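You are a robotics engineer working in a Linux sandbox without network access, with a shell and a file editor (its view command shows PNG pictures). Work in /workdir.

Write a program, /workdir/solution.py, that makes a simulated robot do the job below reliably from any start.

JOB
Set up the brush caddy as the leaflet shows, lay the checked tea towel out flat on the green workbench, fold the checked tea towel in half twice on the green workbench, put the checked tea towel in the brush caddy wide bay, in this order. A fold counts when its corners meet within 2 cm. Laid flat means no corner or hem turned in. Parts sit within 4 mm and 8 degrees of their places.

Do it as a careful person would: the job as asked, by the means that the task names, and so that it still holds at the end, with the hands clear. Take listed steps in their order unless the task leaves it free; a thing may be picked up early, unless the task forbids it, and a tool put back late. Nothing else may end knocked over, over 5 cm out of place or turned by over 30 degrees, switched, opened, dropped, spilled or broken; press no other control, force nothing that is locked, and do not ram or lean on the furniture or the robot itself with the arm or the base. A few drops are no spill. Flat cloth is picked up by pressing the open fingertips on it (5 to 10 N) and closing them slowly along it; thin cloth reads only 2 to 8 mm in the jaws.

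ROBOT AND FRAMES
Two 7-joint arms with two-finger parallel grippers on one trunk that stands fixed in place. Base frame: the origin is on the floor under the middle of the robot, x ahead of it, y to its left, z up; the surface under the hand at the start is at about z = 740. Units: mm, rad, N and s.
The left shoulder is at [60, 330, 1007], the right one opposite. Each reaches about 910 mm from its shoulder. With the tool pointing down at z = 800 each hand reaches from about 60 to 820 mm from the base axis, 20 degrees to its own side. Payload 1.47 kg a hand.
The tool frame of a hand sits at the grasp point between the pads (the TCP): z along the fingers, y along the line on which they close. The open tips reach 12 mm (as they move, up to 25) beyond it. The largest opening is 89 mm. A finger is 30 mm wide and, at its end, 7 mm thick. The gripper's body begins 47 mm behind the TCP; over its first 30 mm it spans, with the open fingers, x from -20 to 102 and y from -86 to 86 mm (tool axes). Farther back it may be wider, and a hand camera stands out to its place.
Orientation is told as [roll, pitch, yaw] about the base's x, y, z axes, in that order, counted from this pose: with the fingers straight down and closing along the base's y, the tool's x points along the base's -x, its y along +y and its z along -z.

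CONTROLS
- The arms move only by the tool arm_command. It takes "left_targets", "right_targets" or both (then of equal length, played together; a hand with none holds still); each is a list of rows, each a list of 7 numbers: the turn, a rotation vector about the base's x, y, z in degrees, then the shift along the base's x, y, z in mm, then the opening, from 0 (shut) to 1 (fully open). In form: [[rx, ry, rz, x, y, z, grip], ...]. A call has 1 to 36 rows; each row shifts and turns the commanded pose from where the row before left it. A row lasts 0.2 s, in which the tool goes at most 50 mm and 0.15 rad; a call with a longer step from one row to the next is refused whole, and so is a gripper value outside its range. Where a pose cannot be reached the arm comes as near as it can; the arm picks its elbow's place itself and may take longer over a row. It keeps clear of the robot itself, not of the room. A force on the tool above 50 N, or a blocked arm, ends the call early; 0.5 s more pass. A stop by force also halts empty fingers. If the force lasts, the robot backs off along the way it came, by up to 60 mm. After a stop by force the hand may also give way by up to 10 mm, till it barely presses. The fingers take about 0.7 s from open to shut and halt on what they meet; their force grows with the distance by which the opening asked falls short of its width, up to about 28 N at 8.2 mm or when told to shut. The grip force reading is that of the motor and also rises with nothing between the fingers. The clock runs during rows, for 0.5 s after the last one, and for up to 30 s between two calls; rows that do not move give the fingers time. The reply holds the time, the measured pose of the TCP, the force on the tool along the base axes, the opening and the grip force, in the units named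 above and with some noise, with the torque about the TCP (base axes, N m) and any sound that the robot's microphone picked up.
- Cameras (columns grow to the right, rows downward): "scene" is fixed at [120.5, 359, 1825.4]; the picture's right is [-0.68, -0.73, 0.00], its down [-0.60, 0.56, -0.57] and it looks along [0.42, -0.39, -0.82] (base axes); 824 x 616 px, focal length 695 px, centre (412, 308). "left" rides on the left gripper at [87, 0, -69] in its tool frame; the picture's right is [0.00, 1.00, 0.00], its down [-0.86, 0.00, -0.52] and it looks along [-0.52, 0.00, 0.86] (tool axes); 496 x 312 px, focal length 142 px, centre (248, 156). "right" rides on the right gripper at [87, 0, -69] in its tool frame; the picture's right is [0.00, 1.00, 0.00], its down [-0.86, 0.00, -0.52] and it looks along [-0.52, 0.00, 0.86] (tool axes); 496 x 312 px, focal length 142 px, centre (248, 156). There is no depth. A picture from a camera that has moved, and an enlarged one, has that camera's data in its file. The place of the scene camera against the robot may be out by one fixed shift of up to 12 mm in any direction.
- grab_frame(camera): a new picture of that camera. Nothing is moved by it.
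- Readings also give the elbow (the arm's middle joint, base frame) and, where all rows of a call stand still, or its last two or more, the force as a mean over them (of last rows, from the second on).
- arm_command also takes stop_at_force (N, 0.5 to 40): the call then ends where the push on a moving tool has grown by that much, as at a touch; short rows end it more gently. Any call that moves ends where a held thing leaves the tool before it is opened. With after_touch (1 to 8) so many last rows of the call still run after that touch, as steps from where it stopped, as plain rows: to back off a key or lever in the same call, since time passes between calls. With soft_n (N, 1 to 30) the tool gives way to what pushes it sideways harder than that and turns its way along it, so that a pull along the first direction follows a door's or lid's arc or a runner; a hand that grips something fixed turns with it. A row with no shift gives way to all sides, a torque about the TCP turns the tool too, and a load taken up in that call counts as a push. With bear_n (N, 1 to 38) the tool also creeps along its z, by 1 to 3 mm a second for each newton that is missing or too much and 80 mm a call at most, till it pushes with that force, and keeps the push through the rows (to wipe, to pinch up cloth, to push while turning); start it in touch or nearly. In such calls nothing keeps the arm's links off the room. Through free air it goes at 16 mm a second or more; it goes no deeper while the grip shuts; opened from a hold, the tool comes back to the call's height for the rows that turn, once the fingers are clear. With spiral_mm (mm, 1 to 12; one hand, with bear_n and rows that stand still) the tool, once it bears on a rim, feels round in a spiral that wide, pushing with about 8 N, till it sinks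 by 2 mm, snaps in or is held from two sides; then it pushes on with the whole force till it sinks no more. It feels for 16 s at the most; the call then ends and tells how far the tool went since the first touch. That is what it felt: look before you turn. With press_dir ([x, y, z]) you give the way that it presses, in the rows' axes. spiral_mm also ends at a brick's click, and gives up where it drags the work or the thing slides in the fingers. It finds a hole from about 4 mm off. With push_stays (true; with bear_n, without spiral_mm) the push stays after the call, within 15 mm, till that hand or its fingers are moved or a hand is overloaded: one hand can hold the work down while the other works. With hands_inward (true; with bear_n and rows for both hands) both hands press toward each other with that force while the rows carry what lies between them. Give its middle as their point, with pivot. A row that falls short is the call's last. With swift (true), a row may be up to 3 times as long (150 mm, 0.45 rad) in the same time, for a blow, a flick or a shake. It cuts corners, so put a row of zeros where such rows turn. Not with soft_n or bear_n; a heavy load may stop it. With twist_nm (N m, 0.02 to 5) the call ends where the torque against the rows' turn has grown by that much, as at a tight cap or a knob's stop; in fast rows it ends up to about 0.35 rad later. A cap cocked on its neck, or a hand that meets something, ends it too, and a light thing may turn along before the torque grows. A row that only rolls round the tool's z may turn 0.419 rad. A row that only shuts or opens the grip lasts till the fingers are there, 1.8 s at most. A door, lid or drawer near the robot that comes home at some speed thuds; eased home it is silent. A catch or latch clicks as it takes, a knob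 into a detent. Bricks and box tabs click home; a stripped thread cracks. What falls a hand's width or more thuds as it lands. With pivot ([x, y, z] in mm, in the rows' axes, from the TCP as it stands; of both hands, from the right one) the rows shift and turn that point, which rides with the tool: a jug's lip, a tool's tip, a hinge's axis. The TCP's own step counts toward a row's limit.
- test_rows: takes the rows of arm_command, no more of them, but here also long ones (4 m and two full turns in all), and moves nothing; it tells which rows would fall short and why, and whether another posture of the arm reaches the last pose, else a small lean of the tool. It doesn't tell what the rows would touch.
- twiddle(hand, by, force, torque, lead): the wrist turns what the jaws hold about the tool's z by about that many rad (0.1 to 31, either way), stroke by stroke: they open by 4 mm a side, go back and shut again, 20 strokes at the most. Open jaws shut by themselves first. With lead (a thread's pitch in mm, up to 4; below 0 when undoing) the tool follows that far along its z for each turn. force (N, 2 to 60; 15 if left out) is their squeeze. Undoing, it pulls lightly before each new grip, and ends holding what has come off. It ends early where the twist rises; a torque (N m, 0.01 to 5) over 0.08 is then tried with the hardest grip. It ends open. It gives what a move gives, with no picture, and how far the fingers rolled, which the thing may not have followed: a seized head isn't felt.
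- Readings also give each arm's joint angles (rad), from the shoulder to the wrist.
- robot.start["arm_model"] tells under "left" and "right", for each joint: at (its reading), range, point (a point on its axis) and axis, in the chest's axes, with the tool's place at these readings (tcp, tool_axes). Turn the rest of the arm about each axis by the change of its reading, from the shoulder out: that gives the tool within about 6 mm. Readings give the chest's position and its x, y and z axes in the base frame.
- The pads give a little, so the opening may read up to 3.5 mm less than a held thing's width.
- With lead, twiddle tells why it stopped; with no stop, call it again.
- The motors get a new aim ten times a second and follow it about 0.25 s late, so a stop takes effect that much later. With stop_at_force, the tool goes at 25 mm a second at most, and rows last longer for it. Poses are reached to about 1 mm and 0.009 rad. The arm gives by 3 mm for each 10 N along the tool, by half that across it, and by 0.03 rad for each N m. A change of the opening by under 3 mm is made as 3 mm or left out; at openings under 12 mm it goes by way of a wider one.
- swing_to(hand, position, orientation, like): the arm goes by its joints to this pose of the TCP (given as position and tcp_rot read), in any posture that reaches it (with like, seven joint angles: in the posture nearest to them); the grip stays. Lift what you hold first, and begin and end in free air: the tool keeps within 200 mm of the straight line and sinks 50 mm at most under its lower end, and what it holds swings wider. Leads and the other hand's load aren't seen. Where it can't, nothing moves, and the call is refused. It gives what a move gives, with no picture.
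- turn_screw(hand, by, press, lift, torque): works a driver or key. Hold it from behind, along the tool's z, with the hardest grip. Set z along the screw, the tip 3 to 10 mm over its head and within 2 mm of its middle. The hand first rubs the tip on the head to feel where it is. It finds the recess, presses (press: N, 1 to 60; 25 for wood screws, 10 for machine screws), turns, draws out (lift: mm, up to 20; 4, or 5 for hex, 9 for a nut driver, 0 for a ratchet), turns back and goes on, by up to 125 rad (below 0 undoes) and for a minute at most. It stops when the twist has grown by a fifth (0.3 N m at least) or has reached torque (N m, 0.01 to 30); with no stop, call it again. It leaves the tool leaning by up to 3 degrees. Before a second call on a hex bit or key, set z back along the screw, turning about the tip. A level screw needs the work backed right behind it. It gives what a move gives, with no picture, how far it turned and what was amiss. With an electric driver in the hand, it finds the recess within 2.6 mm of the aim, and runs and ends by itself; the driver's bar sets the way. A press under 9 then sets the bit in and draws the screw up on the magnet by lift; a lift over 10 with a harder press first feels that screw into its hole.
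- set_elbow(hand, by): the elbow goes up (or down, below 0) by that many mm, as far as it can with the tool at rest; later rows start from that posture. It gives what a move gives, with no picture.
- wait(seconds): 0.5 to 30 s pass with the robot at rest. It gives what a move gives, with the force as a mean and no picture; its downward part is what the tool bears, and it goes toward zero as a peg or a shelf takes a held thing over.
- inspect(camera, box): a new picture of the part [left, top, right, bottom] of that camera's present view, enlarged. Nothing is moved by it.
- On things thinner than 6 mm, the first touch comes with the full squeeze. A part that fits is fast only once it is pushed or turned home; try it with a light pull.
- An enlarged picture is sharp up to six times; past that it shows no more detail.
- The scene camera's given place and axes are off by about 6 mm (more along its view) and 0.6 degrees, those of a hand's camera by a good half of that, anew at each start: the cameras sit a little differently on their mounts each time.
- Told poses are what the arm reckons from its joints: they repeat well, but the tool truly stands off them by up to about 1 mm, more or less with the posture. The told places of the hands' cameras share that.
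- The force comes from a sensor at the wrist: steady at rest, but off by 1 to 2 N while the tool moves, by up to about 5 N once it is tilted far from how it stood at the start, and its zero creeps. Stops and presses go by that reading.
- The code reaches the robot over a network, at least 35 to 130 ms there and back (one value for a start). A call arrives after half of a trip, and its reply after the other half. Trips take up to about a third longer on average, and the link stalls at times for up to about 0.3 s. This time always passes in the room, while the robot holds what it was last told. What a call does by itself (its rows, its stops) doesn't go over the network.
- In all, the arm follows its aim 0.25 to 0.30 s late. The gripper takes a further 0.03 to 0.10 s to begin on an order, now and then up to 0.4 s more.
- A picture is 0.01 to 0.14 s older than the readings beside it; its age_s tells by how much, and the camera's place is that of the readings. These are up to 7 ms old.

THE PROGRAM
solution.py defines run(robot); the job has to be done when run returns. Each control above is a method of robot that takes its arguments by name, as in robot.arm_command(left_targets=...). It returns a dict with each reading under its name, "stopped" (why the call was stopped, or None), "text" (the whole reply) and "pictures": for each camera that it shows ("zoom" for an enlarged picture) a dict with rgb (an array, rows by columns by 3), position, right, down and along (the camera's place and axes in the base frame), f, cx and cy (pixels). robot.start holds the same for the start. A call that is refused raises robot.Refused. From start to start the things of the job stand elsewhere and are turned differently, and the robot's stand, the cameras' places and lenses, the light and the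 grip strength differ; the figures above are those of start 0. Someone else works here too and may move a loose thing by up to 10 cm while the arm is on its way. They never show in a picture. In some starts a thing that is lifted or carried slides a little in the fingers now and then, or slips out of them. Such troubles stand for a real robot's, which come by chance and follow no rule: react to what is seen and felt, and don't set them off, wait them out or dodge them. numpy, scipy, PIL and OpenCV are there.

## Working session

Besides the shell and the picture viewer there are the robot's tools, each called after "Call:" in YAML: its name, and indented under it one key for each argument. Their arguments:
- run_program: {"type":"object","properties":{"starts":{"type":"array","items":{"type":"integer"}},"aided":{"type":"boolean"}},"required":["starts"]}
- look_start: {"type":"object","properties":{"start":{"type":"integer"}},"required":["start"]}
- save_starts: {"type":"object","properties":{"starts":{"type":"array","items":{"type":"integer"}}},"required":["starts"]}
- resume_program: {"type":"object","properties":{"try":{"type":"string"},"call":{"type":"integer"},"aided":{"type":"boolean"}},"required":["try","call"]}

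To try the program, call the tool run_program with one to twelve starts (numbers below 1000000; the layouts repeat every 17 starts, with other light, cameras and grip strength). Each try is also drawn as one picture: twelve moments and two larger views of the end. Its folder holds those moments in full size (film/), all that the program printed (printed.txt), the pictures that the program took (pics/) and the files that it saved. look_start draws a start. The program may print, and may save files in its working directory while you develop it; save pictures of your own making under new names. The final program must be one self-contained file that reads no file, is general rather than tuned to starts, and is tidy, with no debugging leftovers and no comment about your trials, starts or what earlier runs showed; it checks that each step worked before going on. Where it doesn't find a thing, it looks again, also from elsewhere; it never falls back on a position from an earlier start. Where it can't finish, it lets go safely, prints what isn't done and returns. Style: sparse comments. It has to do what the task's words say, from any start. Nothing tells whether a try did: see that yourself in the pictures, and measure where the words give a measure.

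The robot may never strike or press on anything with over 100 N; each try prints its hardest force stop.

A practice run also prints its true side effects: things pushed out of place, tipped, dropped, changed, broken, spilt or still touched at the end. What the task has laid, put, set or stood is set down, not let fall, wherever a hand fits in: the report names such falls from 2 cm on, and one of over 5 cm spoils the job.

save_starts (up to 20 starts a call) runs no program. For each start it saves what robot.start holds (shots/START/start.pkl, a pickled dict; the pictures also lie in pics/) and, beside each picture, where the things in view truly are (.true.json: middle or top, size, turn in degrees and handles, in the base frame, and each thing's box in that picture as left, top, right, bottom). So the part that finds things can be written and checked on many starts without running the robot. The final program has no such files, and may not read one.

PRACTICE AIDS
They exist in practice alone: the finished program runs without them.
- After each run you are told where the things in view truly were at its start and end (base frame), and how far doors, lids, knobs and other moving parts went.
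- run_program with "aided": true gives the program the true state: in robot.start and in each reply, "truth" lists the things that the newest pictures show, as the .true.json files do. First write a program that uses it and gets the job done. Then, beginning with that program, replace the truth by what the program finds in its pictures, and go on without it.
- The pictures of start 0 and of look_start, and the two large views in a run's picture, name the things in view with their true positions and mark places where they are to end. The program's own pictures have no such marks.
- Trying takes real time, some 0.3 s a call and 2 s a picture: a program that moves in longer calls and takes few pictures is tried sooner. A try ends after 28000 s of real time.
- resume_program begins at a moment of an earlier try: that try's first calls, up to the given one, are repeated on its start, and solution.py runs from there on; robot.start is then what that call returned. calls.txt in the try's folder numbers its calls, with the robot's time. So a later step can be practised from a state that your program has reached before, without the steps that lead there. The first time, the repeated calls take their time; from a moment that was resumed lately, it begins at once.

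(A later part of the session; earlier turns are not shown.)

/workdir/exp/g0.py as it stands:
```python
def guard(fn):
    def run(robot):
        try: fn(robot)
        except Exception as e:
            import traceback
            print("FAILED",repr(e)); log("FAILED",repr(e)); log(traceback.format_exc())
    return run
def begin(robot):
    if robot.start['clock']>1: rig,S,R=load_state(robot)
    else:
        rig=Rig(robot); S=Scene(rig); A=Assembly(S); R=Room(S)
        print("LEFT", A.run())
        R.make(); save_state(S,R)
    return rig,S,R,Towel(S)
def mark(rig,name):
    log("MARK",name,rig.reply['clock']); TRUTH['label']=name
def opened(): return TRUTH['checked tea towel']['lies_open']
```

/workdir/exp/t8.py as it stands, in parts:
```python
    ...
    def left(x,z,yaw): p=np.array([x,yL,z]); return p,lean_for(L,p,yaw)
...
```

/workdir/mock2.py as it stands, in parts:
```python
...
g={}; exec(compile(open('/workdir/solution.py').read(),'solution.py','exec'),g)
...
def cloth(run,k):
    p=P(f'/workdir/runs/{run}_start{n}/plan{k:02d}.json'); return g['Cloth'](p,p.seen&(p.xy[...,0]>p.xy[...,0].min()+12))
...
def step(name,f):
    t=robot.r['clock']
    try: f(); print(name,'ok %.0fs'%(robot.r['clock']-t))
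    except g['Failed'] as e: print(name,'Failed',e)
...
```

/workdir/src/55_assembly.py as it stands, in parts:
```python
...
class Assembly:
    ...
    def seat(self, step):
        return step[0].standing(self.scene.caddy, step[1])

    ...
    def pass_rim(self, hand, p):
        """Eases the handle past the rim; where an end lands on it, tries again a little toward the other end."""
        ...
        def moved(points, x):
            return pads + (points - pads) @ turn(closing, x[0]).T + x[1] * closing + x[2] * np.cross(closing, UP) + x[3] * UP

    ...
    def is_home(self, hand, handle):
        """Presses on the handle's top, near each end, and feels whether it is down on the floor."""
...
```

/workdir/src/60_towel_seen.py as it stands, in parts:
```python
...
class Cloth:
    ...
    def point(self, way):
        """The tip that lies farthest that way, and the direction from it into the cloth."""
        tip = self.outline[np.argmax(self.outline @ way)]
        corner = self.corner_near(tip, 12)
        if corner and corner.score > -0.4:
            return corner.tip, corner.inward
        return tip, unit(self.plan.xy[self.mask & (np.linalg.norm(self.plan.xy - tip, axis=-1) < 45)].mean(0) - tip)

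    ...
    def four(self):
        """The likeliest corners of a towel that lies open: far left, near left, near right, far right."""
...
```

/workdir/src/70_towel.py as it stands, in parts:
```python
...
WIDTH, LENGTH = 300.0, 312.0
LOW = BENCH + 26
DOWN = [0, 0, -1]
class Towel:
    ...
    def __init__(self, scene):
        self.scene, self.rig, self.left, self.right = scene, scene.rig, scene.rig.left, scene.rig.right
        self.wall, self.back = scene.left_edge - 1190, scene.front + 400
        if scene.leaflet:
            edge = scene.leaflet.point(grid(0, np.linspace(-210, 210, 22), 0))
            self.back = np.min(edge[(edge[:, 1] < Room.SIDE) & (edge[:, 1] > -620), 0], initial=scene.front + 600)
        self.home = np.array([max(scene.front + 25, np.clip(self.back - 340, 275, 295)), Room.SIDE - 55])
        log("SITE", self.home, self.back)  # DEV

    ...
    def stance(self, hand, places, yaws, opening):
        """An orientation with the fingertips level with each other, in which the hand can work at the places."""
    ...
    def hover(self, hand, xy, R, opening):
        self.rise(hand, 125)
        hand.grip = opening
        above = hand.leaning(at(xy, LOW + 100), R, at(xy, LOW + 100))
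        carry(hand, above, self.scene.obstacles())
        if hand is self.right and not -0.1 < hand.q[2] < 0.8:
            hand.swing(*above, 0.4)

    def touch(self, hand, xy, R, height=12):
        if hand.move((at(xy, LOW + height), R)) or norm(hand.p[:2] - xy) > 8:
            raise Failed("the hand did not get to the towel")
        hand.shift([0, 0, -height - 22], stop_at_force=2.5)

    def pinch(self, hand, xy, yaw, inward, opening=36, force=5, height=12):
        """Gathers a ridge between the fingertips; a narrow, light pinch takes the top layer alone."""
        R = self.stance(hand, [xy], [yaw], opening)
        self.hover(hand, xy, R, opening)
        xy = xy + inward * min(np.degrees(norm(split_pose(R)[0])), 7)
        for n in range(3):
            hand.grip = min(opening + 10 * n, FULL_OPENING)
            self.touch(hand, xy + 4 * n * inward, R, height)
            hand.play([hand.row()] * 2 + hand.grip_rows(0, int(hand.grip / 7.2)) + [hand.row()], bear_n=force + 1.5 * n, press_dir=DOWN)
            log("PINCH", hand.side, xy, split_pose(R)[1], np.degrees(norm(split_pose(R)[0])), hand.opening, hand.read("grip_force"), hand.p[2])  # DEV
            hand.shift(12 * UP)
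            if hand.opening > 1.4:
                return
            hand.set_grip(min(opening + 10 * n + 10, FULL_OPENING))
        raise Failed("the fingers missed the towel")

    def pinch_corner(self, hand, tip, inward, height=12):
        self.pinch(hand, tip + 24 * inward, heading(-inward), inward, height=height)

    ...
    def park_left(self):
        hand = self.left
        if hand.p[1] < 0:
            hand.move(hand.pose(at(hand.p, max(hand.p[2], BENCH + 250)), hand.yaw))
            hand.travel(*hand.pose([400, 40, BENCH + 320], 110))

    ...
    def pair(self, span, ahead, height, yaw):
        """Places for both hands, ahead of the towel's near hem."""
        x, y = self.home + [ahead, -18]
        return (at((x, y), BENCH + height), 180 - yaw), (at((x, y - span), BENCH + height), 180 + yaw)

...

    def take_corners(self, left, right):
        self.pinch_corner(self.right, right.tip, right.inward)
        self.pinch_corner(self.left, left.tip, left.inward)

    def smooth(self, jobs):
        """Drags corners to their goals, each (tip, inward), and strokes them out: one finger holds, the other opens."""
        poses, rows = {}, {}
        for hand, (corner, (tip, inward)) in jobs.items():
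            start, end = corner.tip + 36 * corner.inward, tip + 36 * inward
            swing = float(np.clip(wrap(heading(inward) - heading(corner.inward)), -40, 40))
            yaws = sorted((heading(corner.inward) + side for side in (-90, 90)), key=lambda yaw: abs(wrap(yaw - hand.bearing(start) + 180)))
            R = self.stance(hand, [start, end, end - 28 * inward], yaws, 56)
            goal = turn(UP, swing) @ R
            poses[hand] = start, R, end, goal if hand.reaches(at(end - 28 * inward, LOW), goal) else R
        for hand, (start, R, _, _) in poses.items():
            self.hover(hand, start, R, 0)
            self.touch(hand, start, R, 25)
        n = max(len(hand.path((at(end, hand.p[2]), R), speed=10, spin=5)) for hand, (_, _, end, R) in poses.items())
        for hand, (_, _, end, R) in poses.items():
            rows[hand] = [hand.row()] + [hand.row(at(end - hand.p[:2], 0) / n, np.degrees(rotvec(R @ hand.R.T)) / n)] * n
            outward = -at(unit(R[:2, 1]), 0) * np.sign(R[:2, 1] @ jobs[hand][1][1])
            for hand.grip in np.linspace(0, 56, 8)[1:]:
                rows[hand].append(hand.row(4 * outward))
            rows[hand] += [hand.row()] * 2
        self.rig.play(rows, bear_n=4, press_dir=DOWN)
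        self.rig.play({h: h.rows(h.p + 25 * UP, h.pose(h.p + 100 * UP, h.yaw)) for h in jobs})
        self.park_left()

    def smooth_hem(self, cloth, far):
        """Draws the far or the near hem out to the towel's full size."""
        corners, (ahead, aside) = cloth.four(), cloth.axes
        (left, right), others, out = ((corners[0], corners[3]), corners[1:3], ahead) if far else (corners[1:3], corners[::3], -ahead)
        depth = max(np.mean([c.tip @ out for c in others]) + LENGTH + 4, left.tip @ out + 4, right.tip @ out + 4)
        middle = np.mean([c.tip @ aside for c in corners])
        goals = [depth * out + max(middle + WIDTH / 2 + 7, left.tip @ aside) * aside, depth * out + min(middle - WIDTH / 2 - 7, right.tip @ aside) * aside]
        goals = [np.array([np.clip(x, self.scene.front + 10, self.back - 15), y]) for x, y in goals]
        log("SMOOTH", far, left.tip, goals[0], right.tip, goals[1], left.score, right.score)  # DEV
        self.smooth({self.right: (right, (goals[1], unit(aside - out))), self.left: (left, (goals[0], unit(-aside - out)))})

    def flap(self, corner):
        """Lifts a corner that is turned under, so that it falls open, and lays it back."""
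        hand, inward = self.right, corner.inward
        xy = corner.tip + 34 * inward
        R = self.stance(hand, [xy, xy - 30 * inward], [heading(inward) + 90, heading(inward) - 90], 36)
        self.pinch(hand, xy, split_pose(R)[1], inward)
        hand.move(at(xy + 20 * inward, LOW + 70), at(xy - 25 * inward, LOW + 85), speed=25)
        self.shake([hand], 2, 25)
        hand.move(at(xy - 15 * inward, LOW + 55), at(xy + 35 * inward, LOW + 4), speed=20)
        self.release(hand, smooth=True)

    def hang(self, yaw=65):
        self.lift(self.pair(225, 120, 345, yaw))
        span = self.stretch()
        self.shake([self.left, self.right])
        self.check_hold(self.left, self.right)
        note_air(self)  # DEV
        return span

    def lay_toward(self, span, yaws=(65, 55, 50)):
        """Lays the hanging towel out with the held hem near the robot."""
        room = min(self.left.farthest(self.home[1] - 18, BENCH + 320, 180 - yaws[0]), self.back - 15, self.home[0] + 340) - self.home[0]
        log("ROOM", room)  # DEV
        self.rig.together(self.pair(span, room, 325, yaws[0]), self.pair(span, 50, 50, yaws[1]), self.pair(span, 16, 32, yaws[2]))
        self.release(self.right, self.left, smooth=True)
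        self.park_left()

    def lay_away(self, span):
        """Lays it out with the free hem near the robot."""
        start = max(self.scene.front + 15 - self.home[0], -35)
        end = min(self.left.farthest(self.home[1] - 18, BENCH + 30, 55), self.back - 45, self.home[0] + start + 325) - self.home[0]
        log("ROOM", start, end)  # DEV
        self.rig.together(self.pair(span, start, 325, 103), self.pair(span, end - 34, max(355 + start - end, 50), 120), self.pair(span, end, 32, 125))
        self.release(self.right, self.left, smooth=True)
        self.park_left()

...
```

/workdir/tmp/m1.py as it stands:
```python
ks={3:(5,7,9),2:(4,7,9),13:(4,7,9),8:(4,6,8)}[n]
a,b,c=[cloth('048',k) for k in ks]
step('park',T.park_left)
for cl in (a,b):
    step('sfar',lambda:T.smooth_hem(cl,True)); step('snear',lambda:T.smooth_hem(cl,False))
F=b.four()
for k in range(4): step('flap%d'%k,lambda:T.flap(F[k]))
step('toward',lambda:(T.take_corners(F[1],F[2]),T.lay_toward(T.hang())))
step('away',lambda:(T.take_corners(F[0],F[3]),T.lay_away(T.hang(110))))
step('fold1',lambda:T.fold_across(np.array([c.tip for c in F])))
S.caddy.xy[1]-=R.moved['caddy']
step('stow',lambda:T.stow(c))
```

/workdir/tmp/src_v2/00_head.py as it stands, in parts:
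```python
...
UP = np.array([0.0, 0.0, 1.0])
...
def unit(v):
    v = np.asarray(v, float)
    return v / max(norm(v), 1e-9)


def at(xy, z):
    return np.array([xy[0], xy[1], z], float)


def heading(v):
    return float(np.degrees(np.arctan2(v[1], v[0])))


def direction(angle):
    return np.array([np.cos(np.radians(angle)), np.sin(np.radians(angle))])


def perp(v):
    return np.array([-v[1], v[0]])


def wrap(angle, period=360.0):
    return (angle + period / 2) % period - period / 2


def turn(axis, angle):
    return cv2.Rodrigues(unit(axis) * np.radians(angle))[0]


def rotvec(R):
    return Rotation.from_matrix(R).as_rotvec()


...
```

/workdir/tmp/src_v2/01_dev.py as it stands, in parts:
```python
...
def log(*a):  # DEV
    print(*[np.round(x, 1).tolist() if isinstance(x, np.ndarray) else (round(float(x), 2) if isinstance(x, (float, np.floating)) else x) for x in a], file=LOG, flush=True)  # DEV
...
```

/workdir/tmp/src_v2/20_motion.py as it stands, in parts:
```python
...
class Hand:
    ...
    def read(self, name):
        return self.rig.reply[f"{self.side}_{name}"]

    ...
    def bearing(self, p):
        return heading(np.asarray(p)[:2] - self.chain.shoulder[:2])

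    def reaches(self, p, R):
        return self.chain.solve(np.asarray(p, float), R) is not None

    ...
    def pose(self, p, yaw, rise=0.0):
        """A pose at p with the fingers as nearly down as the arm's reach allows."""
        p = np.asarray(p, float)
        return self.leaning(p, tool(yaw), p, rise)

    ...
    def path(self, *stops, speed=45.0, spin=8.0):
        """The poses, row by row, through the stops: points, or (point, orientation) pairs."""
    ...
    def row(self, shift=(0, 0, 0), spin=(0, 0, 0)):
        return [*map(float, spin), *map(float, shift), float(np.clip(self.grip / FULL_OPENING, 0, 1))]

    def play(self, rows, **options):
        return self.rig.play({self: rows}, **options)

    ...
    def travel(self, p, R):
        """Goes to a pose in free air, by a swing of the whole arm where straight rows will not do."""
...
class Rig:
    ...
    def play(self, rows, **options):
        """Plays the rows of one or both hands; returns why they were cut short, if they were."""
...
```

```bash
cd /workdir; python3 - <<'E'
p='src/70_towel.py'; s=open(p).read()
old=s[s.index('    def take_corners(self, left, right):'):s.index('    def flap(self')]
new='''    def take_corners(self, left, right):
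        self.pinch_corner(self.right, right.tip, right.inward)
        self.pinch_corner(self.left, left.tip, left.inward)

    def take_far_corners(self, left, right):
        """Pinches them along the far hem, which lets the left hand lean out."""
        across = unit(right.tip - left.tip)
        for hand, corner, way in ((self.right, right, across), (self.left, left, -across)):
            self.pinch(hand, corner.tip + 22 * corner.inward - 11 * perp(across), heading(way), -way, 40)

    def stroke(self, hand, corner, tip, inward):
        """Where a hand begins and ends when it drags a corner to a new tip and direction."""
        start, end = corner.tip + 36 * corner.inward, tip + 36 * inward
        yaws = sorted((heading(corner.inward) + side for side in (-90, 90)), key=lambda yaw: abs(wrap(yaw - hand.bearing(start) + 180)))
        R = self.stance(hand, [start, end, end - 28 * inward], yaws, 56)
        goal = turn(UP, np.clip(wrap(heading(inward) - heading(corner.inward)), -40, 40)) @ R
        return start, R, end, goal if hand.reaches(at(end - 28 * inward, LOW), goal) else R, inward

    def smooth(self, strokes):
        """Drags corners to their places and strokes them out: one finger holds the cloth while the other opens."""
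        for hand, (start, R, *_) in strokes.items():
            self.hover(hand, start, R, 0)
            self.touch(hand, start, R, 25)
        n = max(len(hand.path((at(end, hand.p[2]), R), speed=10, spin=5)) for hand, (_, _, end, R, _) in strokes.items())
        rows = {}
        for hand, (_, _, end, R, inward) in strokes.items():
            rows[hand] = [hand.row()] + [hand.row(at(end - hand.p[:2], 0) / n, np.degrees(rotvec(R @ hand.R.T)) / n)] * n
            outward = -at(unit(R[:2, 1]), 0) * np.sign(R[:2, 1] @ inward)
            for hand.grip in np.linspace(0, 56, 8)[1:]:
                rows[hand].append(hand.row(4 * outward))
            rows[hand] += [hand.row()] * 2
        self.rig.play(rows, bear_n=4, press_dir=DOWN)
        self.rig.play({h: h.rows(h.p + 25 * UP, h.pose(h.p + 100 * UP, h.yaw)) for h in strokes})
        self.park_left()

    def smooth_hem(self, cloth, far):
        """Draws the far or the near hem out to the towel's full size."""
        corners, (ahead, aside) = cloth.four(), cloth.axes
        ends, others, out = (corners[::3], corners[1:3], ahead) if far else (corners[1:3], corners[::3], -ahead)
        depth = max(np.mean([c.tip @ out for c in others]) + LENGTH, *(c.tip @ out for c in ends)) + 4
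        middle, jobs = np.mean([c.tip @ aside for c in corners]), []
        for corner, side in zip(ends, (aside, -aside)):
            goal = depth * out + max(middle * (side @ aside) + WIDTH / 2 + 7, corner.tip @ side) * side
            goal[0] = np.clip(goal[0], min(corner.tip[0], max(self.scene.front + 10, 240)),
                              max(corner.tip[0], min(self.back - 15, self.home[0] + 325)))
            jobs.append((corner, goal, -unit(side + out)))
            log("SMOOTH", far, corner.tip, goal, corner.score)  # DEV
        try:
            strokes = [{self.right: self.stroke(self.right, *jobs[1]), self.left: self.stroke(self.left, *jobs[0])}]
        except Failed:
            strokes = [{self.right: self.stroke(self.right, *job)} for job in jobs]
        for stroke in strokes:
            self.smooth(stroke)

'''
s=s.replace(old,new)
s=s.replace("BENCH + 30, 55), self.back - 45","BENCH + 30, 90), self.back - 50")
s=s.replace("self.pair(span, start, 325, 103), self.pair(span, end - 34, max(355 + start - end, 50), 120), self.pair(span, end, 32, 125))","self.pair(span, start, 315, 90), self.pair(span, end - 34, max(345 + start - end, 50), 90), self.pair(span, end, 32, 90))")
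s=s.replace("self.home[0] + start + 325)","self.home[0] + start + 315)")
open(p,'w').write(s)
for p in ('exp/g3.py','tmp/m1.py'):
    s=open(p).read(); s=s.replace("T.take_corners(F[0],F[3])","T.take_far_corners(F[0],F[3])").replace("hang(110)","hang(90)"); open(p,'w').write(s)
E
python3 build.py exp/g0.py exp/g3.py
for n in 3 2 13 8; do echo == $n; python3 mock2.py $n tmp/m1.py 2>&1 | tr '\n' ';' | cut -c1-900; echo; grep -E '^(PINCH|ROOM|SITE)' tmp/mock/x_start$n/log.txt | tail -6; done; python3 mock.py runs/048_start3 loose 2>&1 | tail -5
```

```text
2237 lines
== 3
park ok 0s;sfar ok 22s;snear Failed the towel is out of reach;sfar ok 16s;snear ok 18s;flap0 ok 19s;flap1 Failed the towel is out of reach;flap2 ok 19s;flap3 ok 17s;toward ok 35s;away ok 36s;fold1 ok 26s;stow ok 25s;

ROOM 340.0
PINCH right [571.0, -522.4] -89.56 0.0 2.0 0.1 766.0
PINCH left [570.2, -263.2] 90.44 21.0 2.0 0.1 766.0
ROOM -35 280.0
PINCH right [444.2, -520.0] -89.76 0.0 2.0 0.1 766.0
PINCH left [443.1, -261.5] 90.24 0.0 2.0 0.1 766.0
== 2
park ok 0s;sfar Failed the towel is out of reach;snear ok 23s;sfar ok 22s;snear ok 18s;flap0 ok 19s;flap1 ok 22s;flap2 ok 16s;flap3 ok 17s;toward ok 35s;tight left [ 553. -262.  778.] 90 [ 0.8  1.3  0.   0.5  0.2  1.1 -0.8];tight left [ 553. -262.  766.] 90 [ 0.8  1.4  0.   0.5  0.2  1.1 -0.8];tight left [ 553. -262.  766.] 90 [ 0.8  1.4  0.   0.5  0.2  1.1 -0.8];tight left [ 553. -262.  778.] 90 [ 0.8  1.3  0.   0.5  0.2  1.1 -0.8];away ok 36s;fold1 ok 26s;stow ok 25s;

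ROOM 325.0
PINCH right [552.5, -515.9] -90.13 0.0 2.0 0.2 766.0
PINCH left [553.2, -262.4] 89.87 15.0 2.0 0.0 766.0
ROOM -35 280.0
PINCH right [428.8, -518.2] -89.25 0.0 2.0 0.2 766.0
PINCH left [425.5, -266.5] 90.75 0.0 2.0 0.0 766.0
== 13
park ok 0s;sfar ok 24s;snear ok 18s;sfar ok 18s;snear ok 18s;flap0 ok 19s;flap1 ok 22s;flap2 ok 17s;flap3 ok 17s;toward ok 35s;UNREACHABLE left [ 568. -288.  778.];away ok 36s;fold1 ok 26s;stow ok 28s;

ROOM 340.0
PINCH right [579.8, -559.8] -87.93 0.0 2.0 0.1 766.0
PINCH left [568.4, -287.6] 92.07 24.0 2.0 0.1 832.0
ROOM -10.0 305.0
PINCH right [463.7, -554.5] -87.87 0.0 2.0 0.1 766.0
PINCH left [453.6, -282.6] 92.13 3.0 2.0 0.1 766.0
== 8
park ok 0s;sfar ok 23s;snear ok 18s;sfar ok 18s;snear ok 18s;flap0 ok 19s;flap1 ok 22s;flap2 ok 17s;flap3 ok 17s;toward ok 35s;away ok 36s;fold1 ok 26s;stow ok 25s;

ROOM 340.0
PINCH right [553.2, -541.1] -88.1 0.0 2.0 0.0 766.0
PINCH left [546.3, -264.2] 91.9 15.0 2.0 0.0 766.0
ROOM -28.0 287.0
PINCH right [438.5, -542.5] -88.83 0.0 2.0 0.0 766.0
PINCH left [432.8, -260.6] 91.17 0.0 2.0 0.0 766.0
Traceback (most recent call last):
  File "/workdir/mock.py", line 7, in <module>
    for f in os.listdir('.'): os.remove(f)
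                              ~~~~~~~~~^^^
IsADirectoryError: [Errno 21] Is a directory: 'x_start8'
```

```bash
cd /workdir; python3 - <<'E'
p='src/70_towel.py'; s=open(p).read()
s=s.replace("np.clip(self.back - 340, 275, 295)","np.clip(self.back - 360, 262, 285)")
s=s.replace("self.back - 15, self.home[0] + 340) - self.home[0]","self.back - 25, self.home[0] + 340) - self.home[0]")
s=s.replace("min(self.back - 15, self.home[0] + 325)","min(self.back - 35, self.home[0] + 325)")
s=s.replace("R = self.stance(hand, [xy], [yaw], opening)","R = self.stance(hand, [xy, xy + 15 * inward], [yaw], opening)")
s=s.replace("corner.tip + 36 * corner.inward, tip + 36 * inward","corner.tip + 34 * corner.inward, tip + 34 * inward")
s=s.replace("[start, end, end - 28 * inward], yaws, 56)","[start, end, end - 24 * inward], yaws, 48)").replace("at(end - 28 * inward, LOW)","at(end - 24 * inward, LOW)")
s=s.replace("np.linspace(0, 56, 8)[1:]","np.linspace(0, 48, 7)[1:]")
open(p,'w').write(s)
E
python3 build.py exp/g0.py exp/g3.py; rm -r tmp/mock/x_*; python3 mock.py runs/048_start3 loose 2>&1 | tail -5; grep -E '^(PROUD|FAILED|TROUBLE|MOMENT)' -A1 tmp/mock/log.txt | head; sed -i 's#tmp/mock/x_start#tmp/mock2/x_start#' mock2.py
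for n in 3 2 13 8; do echo == $n; python3 mock2.py $n tmp/m1.py 2>&1 | tr '\n' ';' | cut -c1-900; echo; done
```

```text
2237 lines
Looking again: the caddy is not to be seen.
Looking again: the caddy is not to be seen.
Looking again: the caddy is not to be seen.
LEFT ['blue tube', 'yellow tube', 'red tube', 'blue brush', 'yellow brush', 'red brush', 'paste stick', 'paste stick', 'paste stick', 'handle']
FAILED Failed('the caddy is not to be seen')
TROUBLE the caddy is no longer there
CARRY 870.0 22.29
--
TROUBLE the caddy is no longer there
CARRY 870.0 23.57
--
TROUBLE the blue tube does not sit right
   . 161.9 rt30 r 1 [270.4, -321.8, 1027.1] y-155 l10 j3 -0.0 F [0.0, 0.0, 0.0] g 42.0 0.1  
--
TROUBLE not all parts are in sight
== 3
park ok 0s;sfar ok 22s;snear Failed the towel is out of reach;sfar ok 16s;snear ok 18s;flap0 ok 19s;flap1 Failed the towel is out of reach;flap2 ok 19s;flap3 ok 17s;toward ok 36s;away ok 36s;fold1 ok 26s;stow ok 25s;

== 2
park ok 0s;sfar ok 24s;snear ok 18s;sfar ok 17s;snear ok 18s;flap0 ok 19s;flap1 ok 22s;flap2 ok 16s;flap3 ok 17s;toward ok 35s;away ok 36s;fold1 ok 26s;stow ok 25s;

== 13
park ok 0s;sfar ok 24s;snear ok 18s;sfar ok 18s;snear ok 17s;flap0 ok 19s;flap1 ok 22s;flap2 ok 17s;flap3 ok 17s;toward ok 35s;away ok 36s;fold1 ok 26s;stow ok 28s;

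== 8
park ok 0s;sfar ok 22s;snear ok 18s;sfar ok 18s;snear ok 18s;flap0 ok 19s;flap1 ok 22s;flap2 ok 17s;flap3 ok 17s;toward ok 35s;away ok 36s;fold1 ok 26s;stow ok 25s;
```

```bash
cd /workdir; cat > tmp/m2.py <<'E'
A=g['Assembly'](S); S.heap=cloth('048',1); A.done=g['STEPS'][:-1]; S.caddy.xy[1]-=R.moved['caddy']
h=A.seat(g['STEPS'][-1]); hand=rig.right; hand.travel(h.point([30,0,150]),g['tool'](h.yaw if abs(g['wrap'](h.yaw-180))<90 else h.yaw+180))
step('home',lambda:print(A.is_home(hand,h)))
hand.travel(h.point([30,0,150]),hand.R); step('rim',lambda:A.pass_rim(hand,h.point([30,0,100])))
E
python3 mock2.py 3 tmp/m2.py;  python3 mock2.py 13 tmp/m2.py; grep -v '^   \.' tmp/mock2/x_start13/log.txt | head
```

```text
True
home ok 7s
rim ok 36s
True
home ok 7s
rim ok 36s
SITE [325.0, -245.0] 731.35
CARRY 930.0 21.78
CARRY 930.0 19.66
PROUD [-6.0, -6.0]
MOMENT 3 [0.0, 0.0, 0.0]
RIM [0.0, 0.0, 22.2] [0.0, 0.0, 0.0] 0.0
MOMENT 3 [0.0, 0.0, 0.0]
RIM [0.0, 0.0, 22.2] [0.0, 0.0, 0.0] 0.0
MOMENT 3 [0.0, 0.0, 0.0]
RIM [0.0, 0.0, 22.2] [0.0, 0.0, 0.0] 0.0
```

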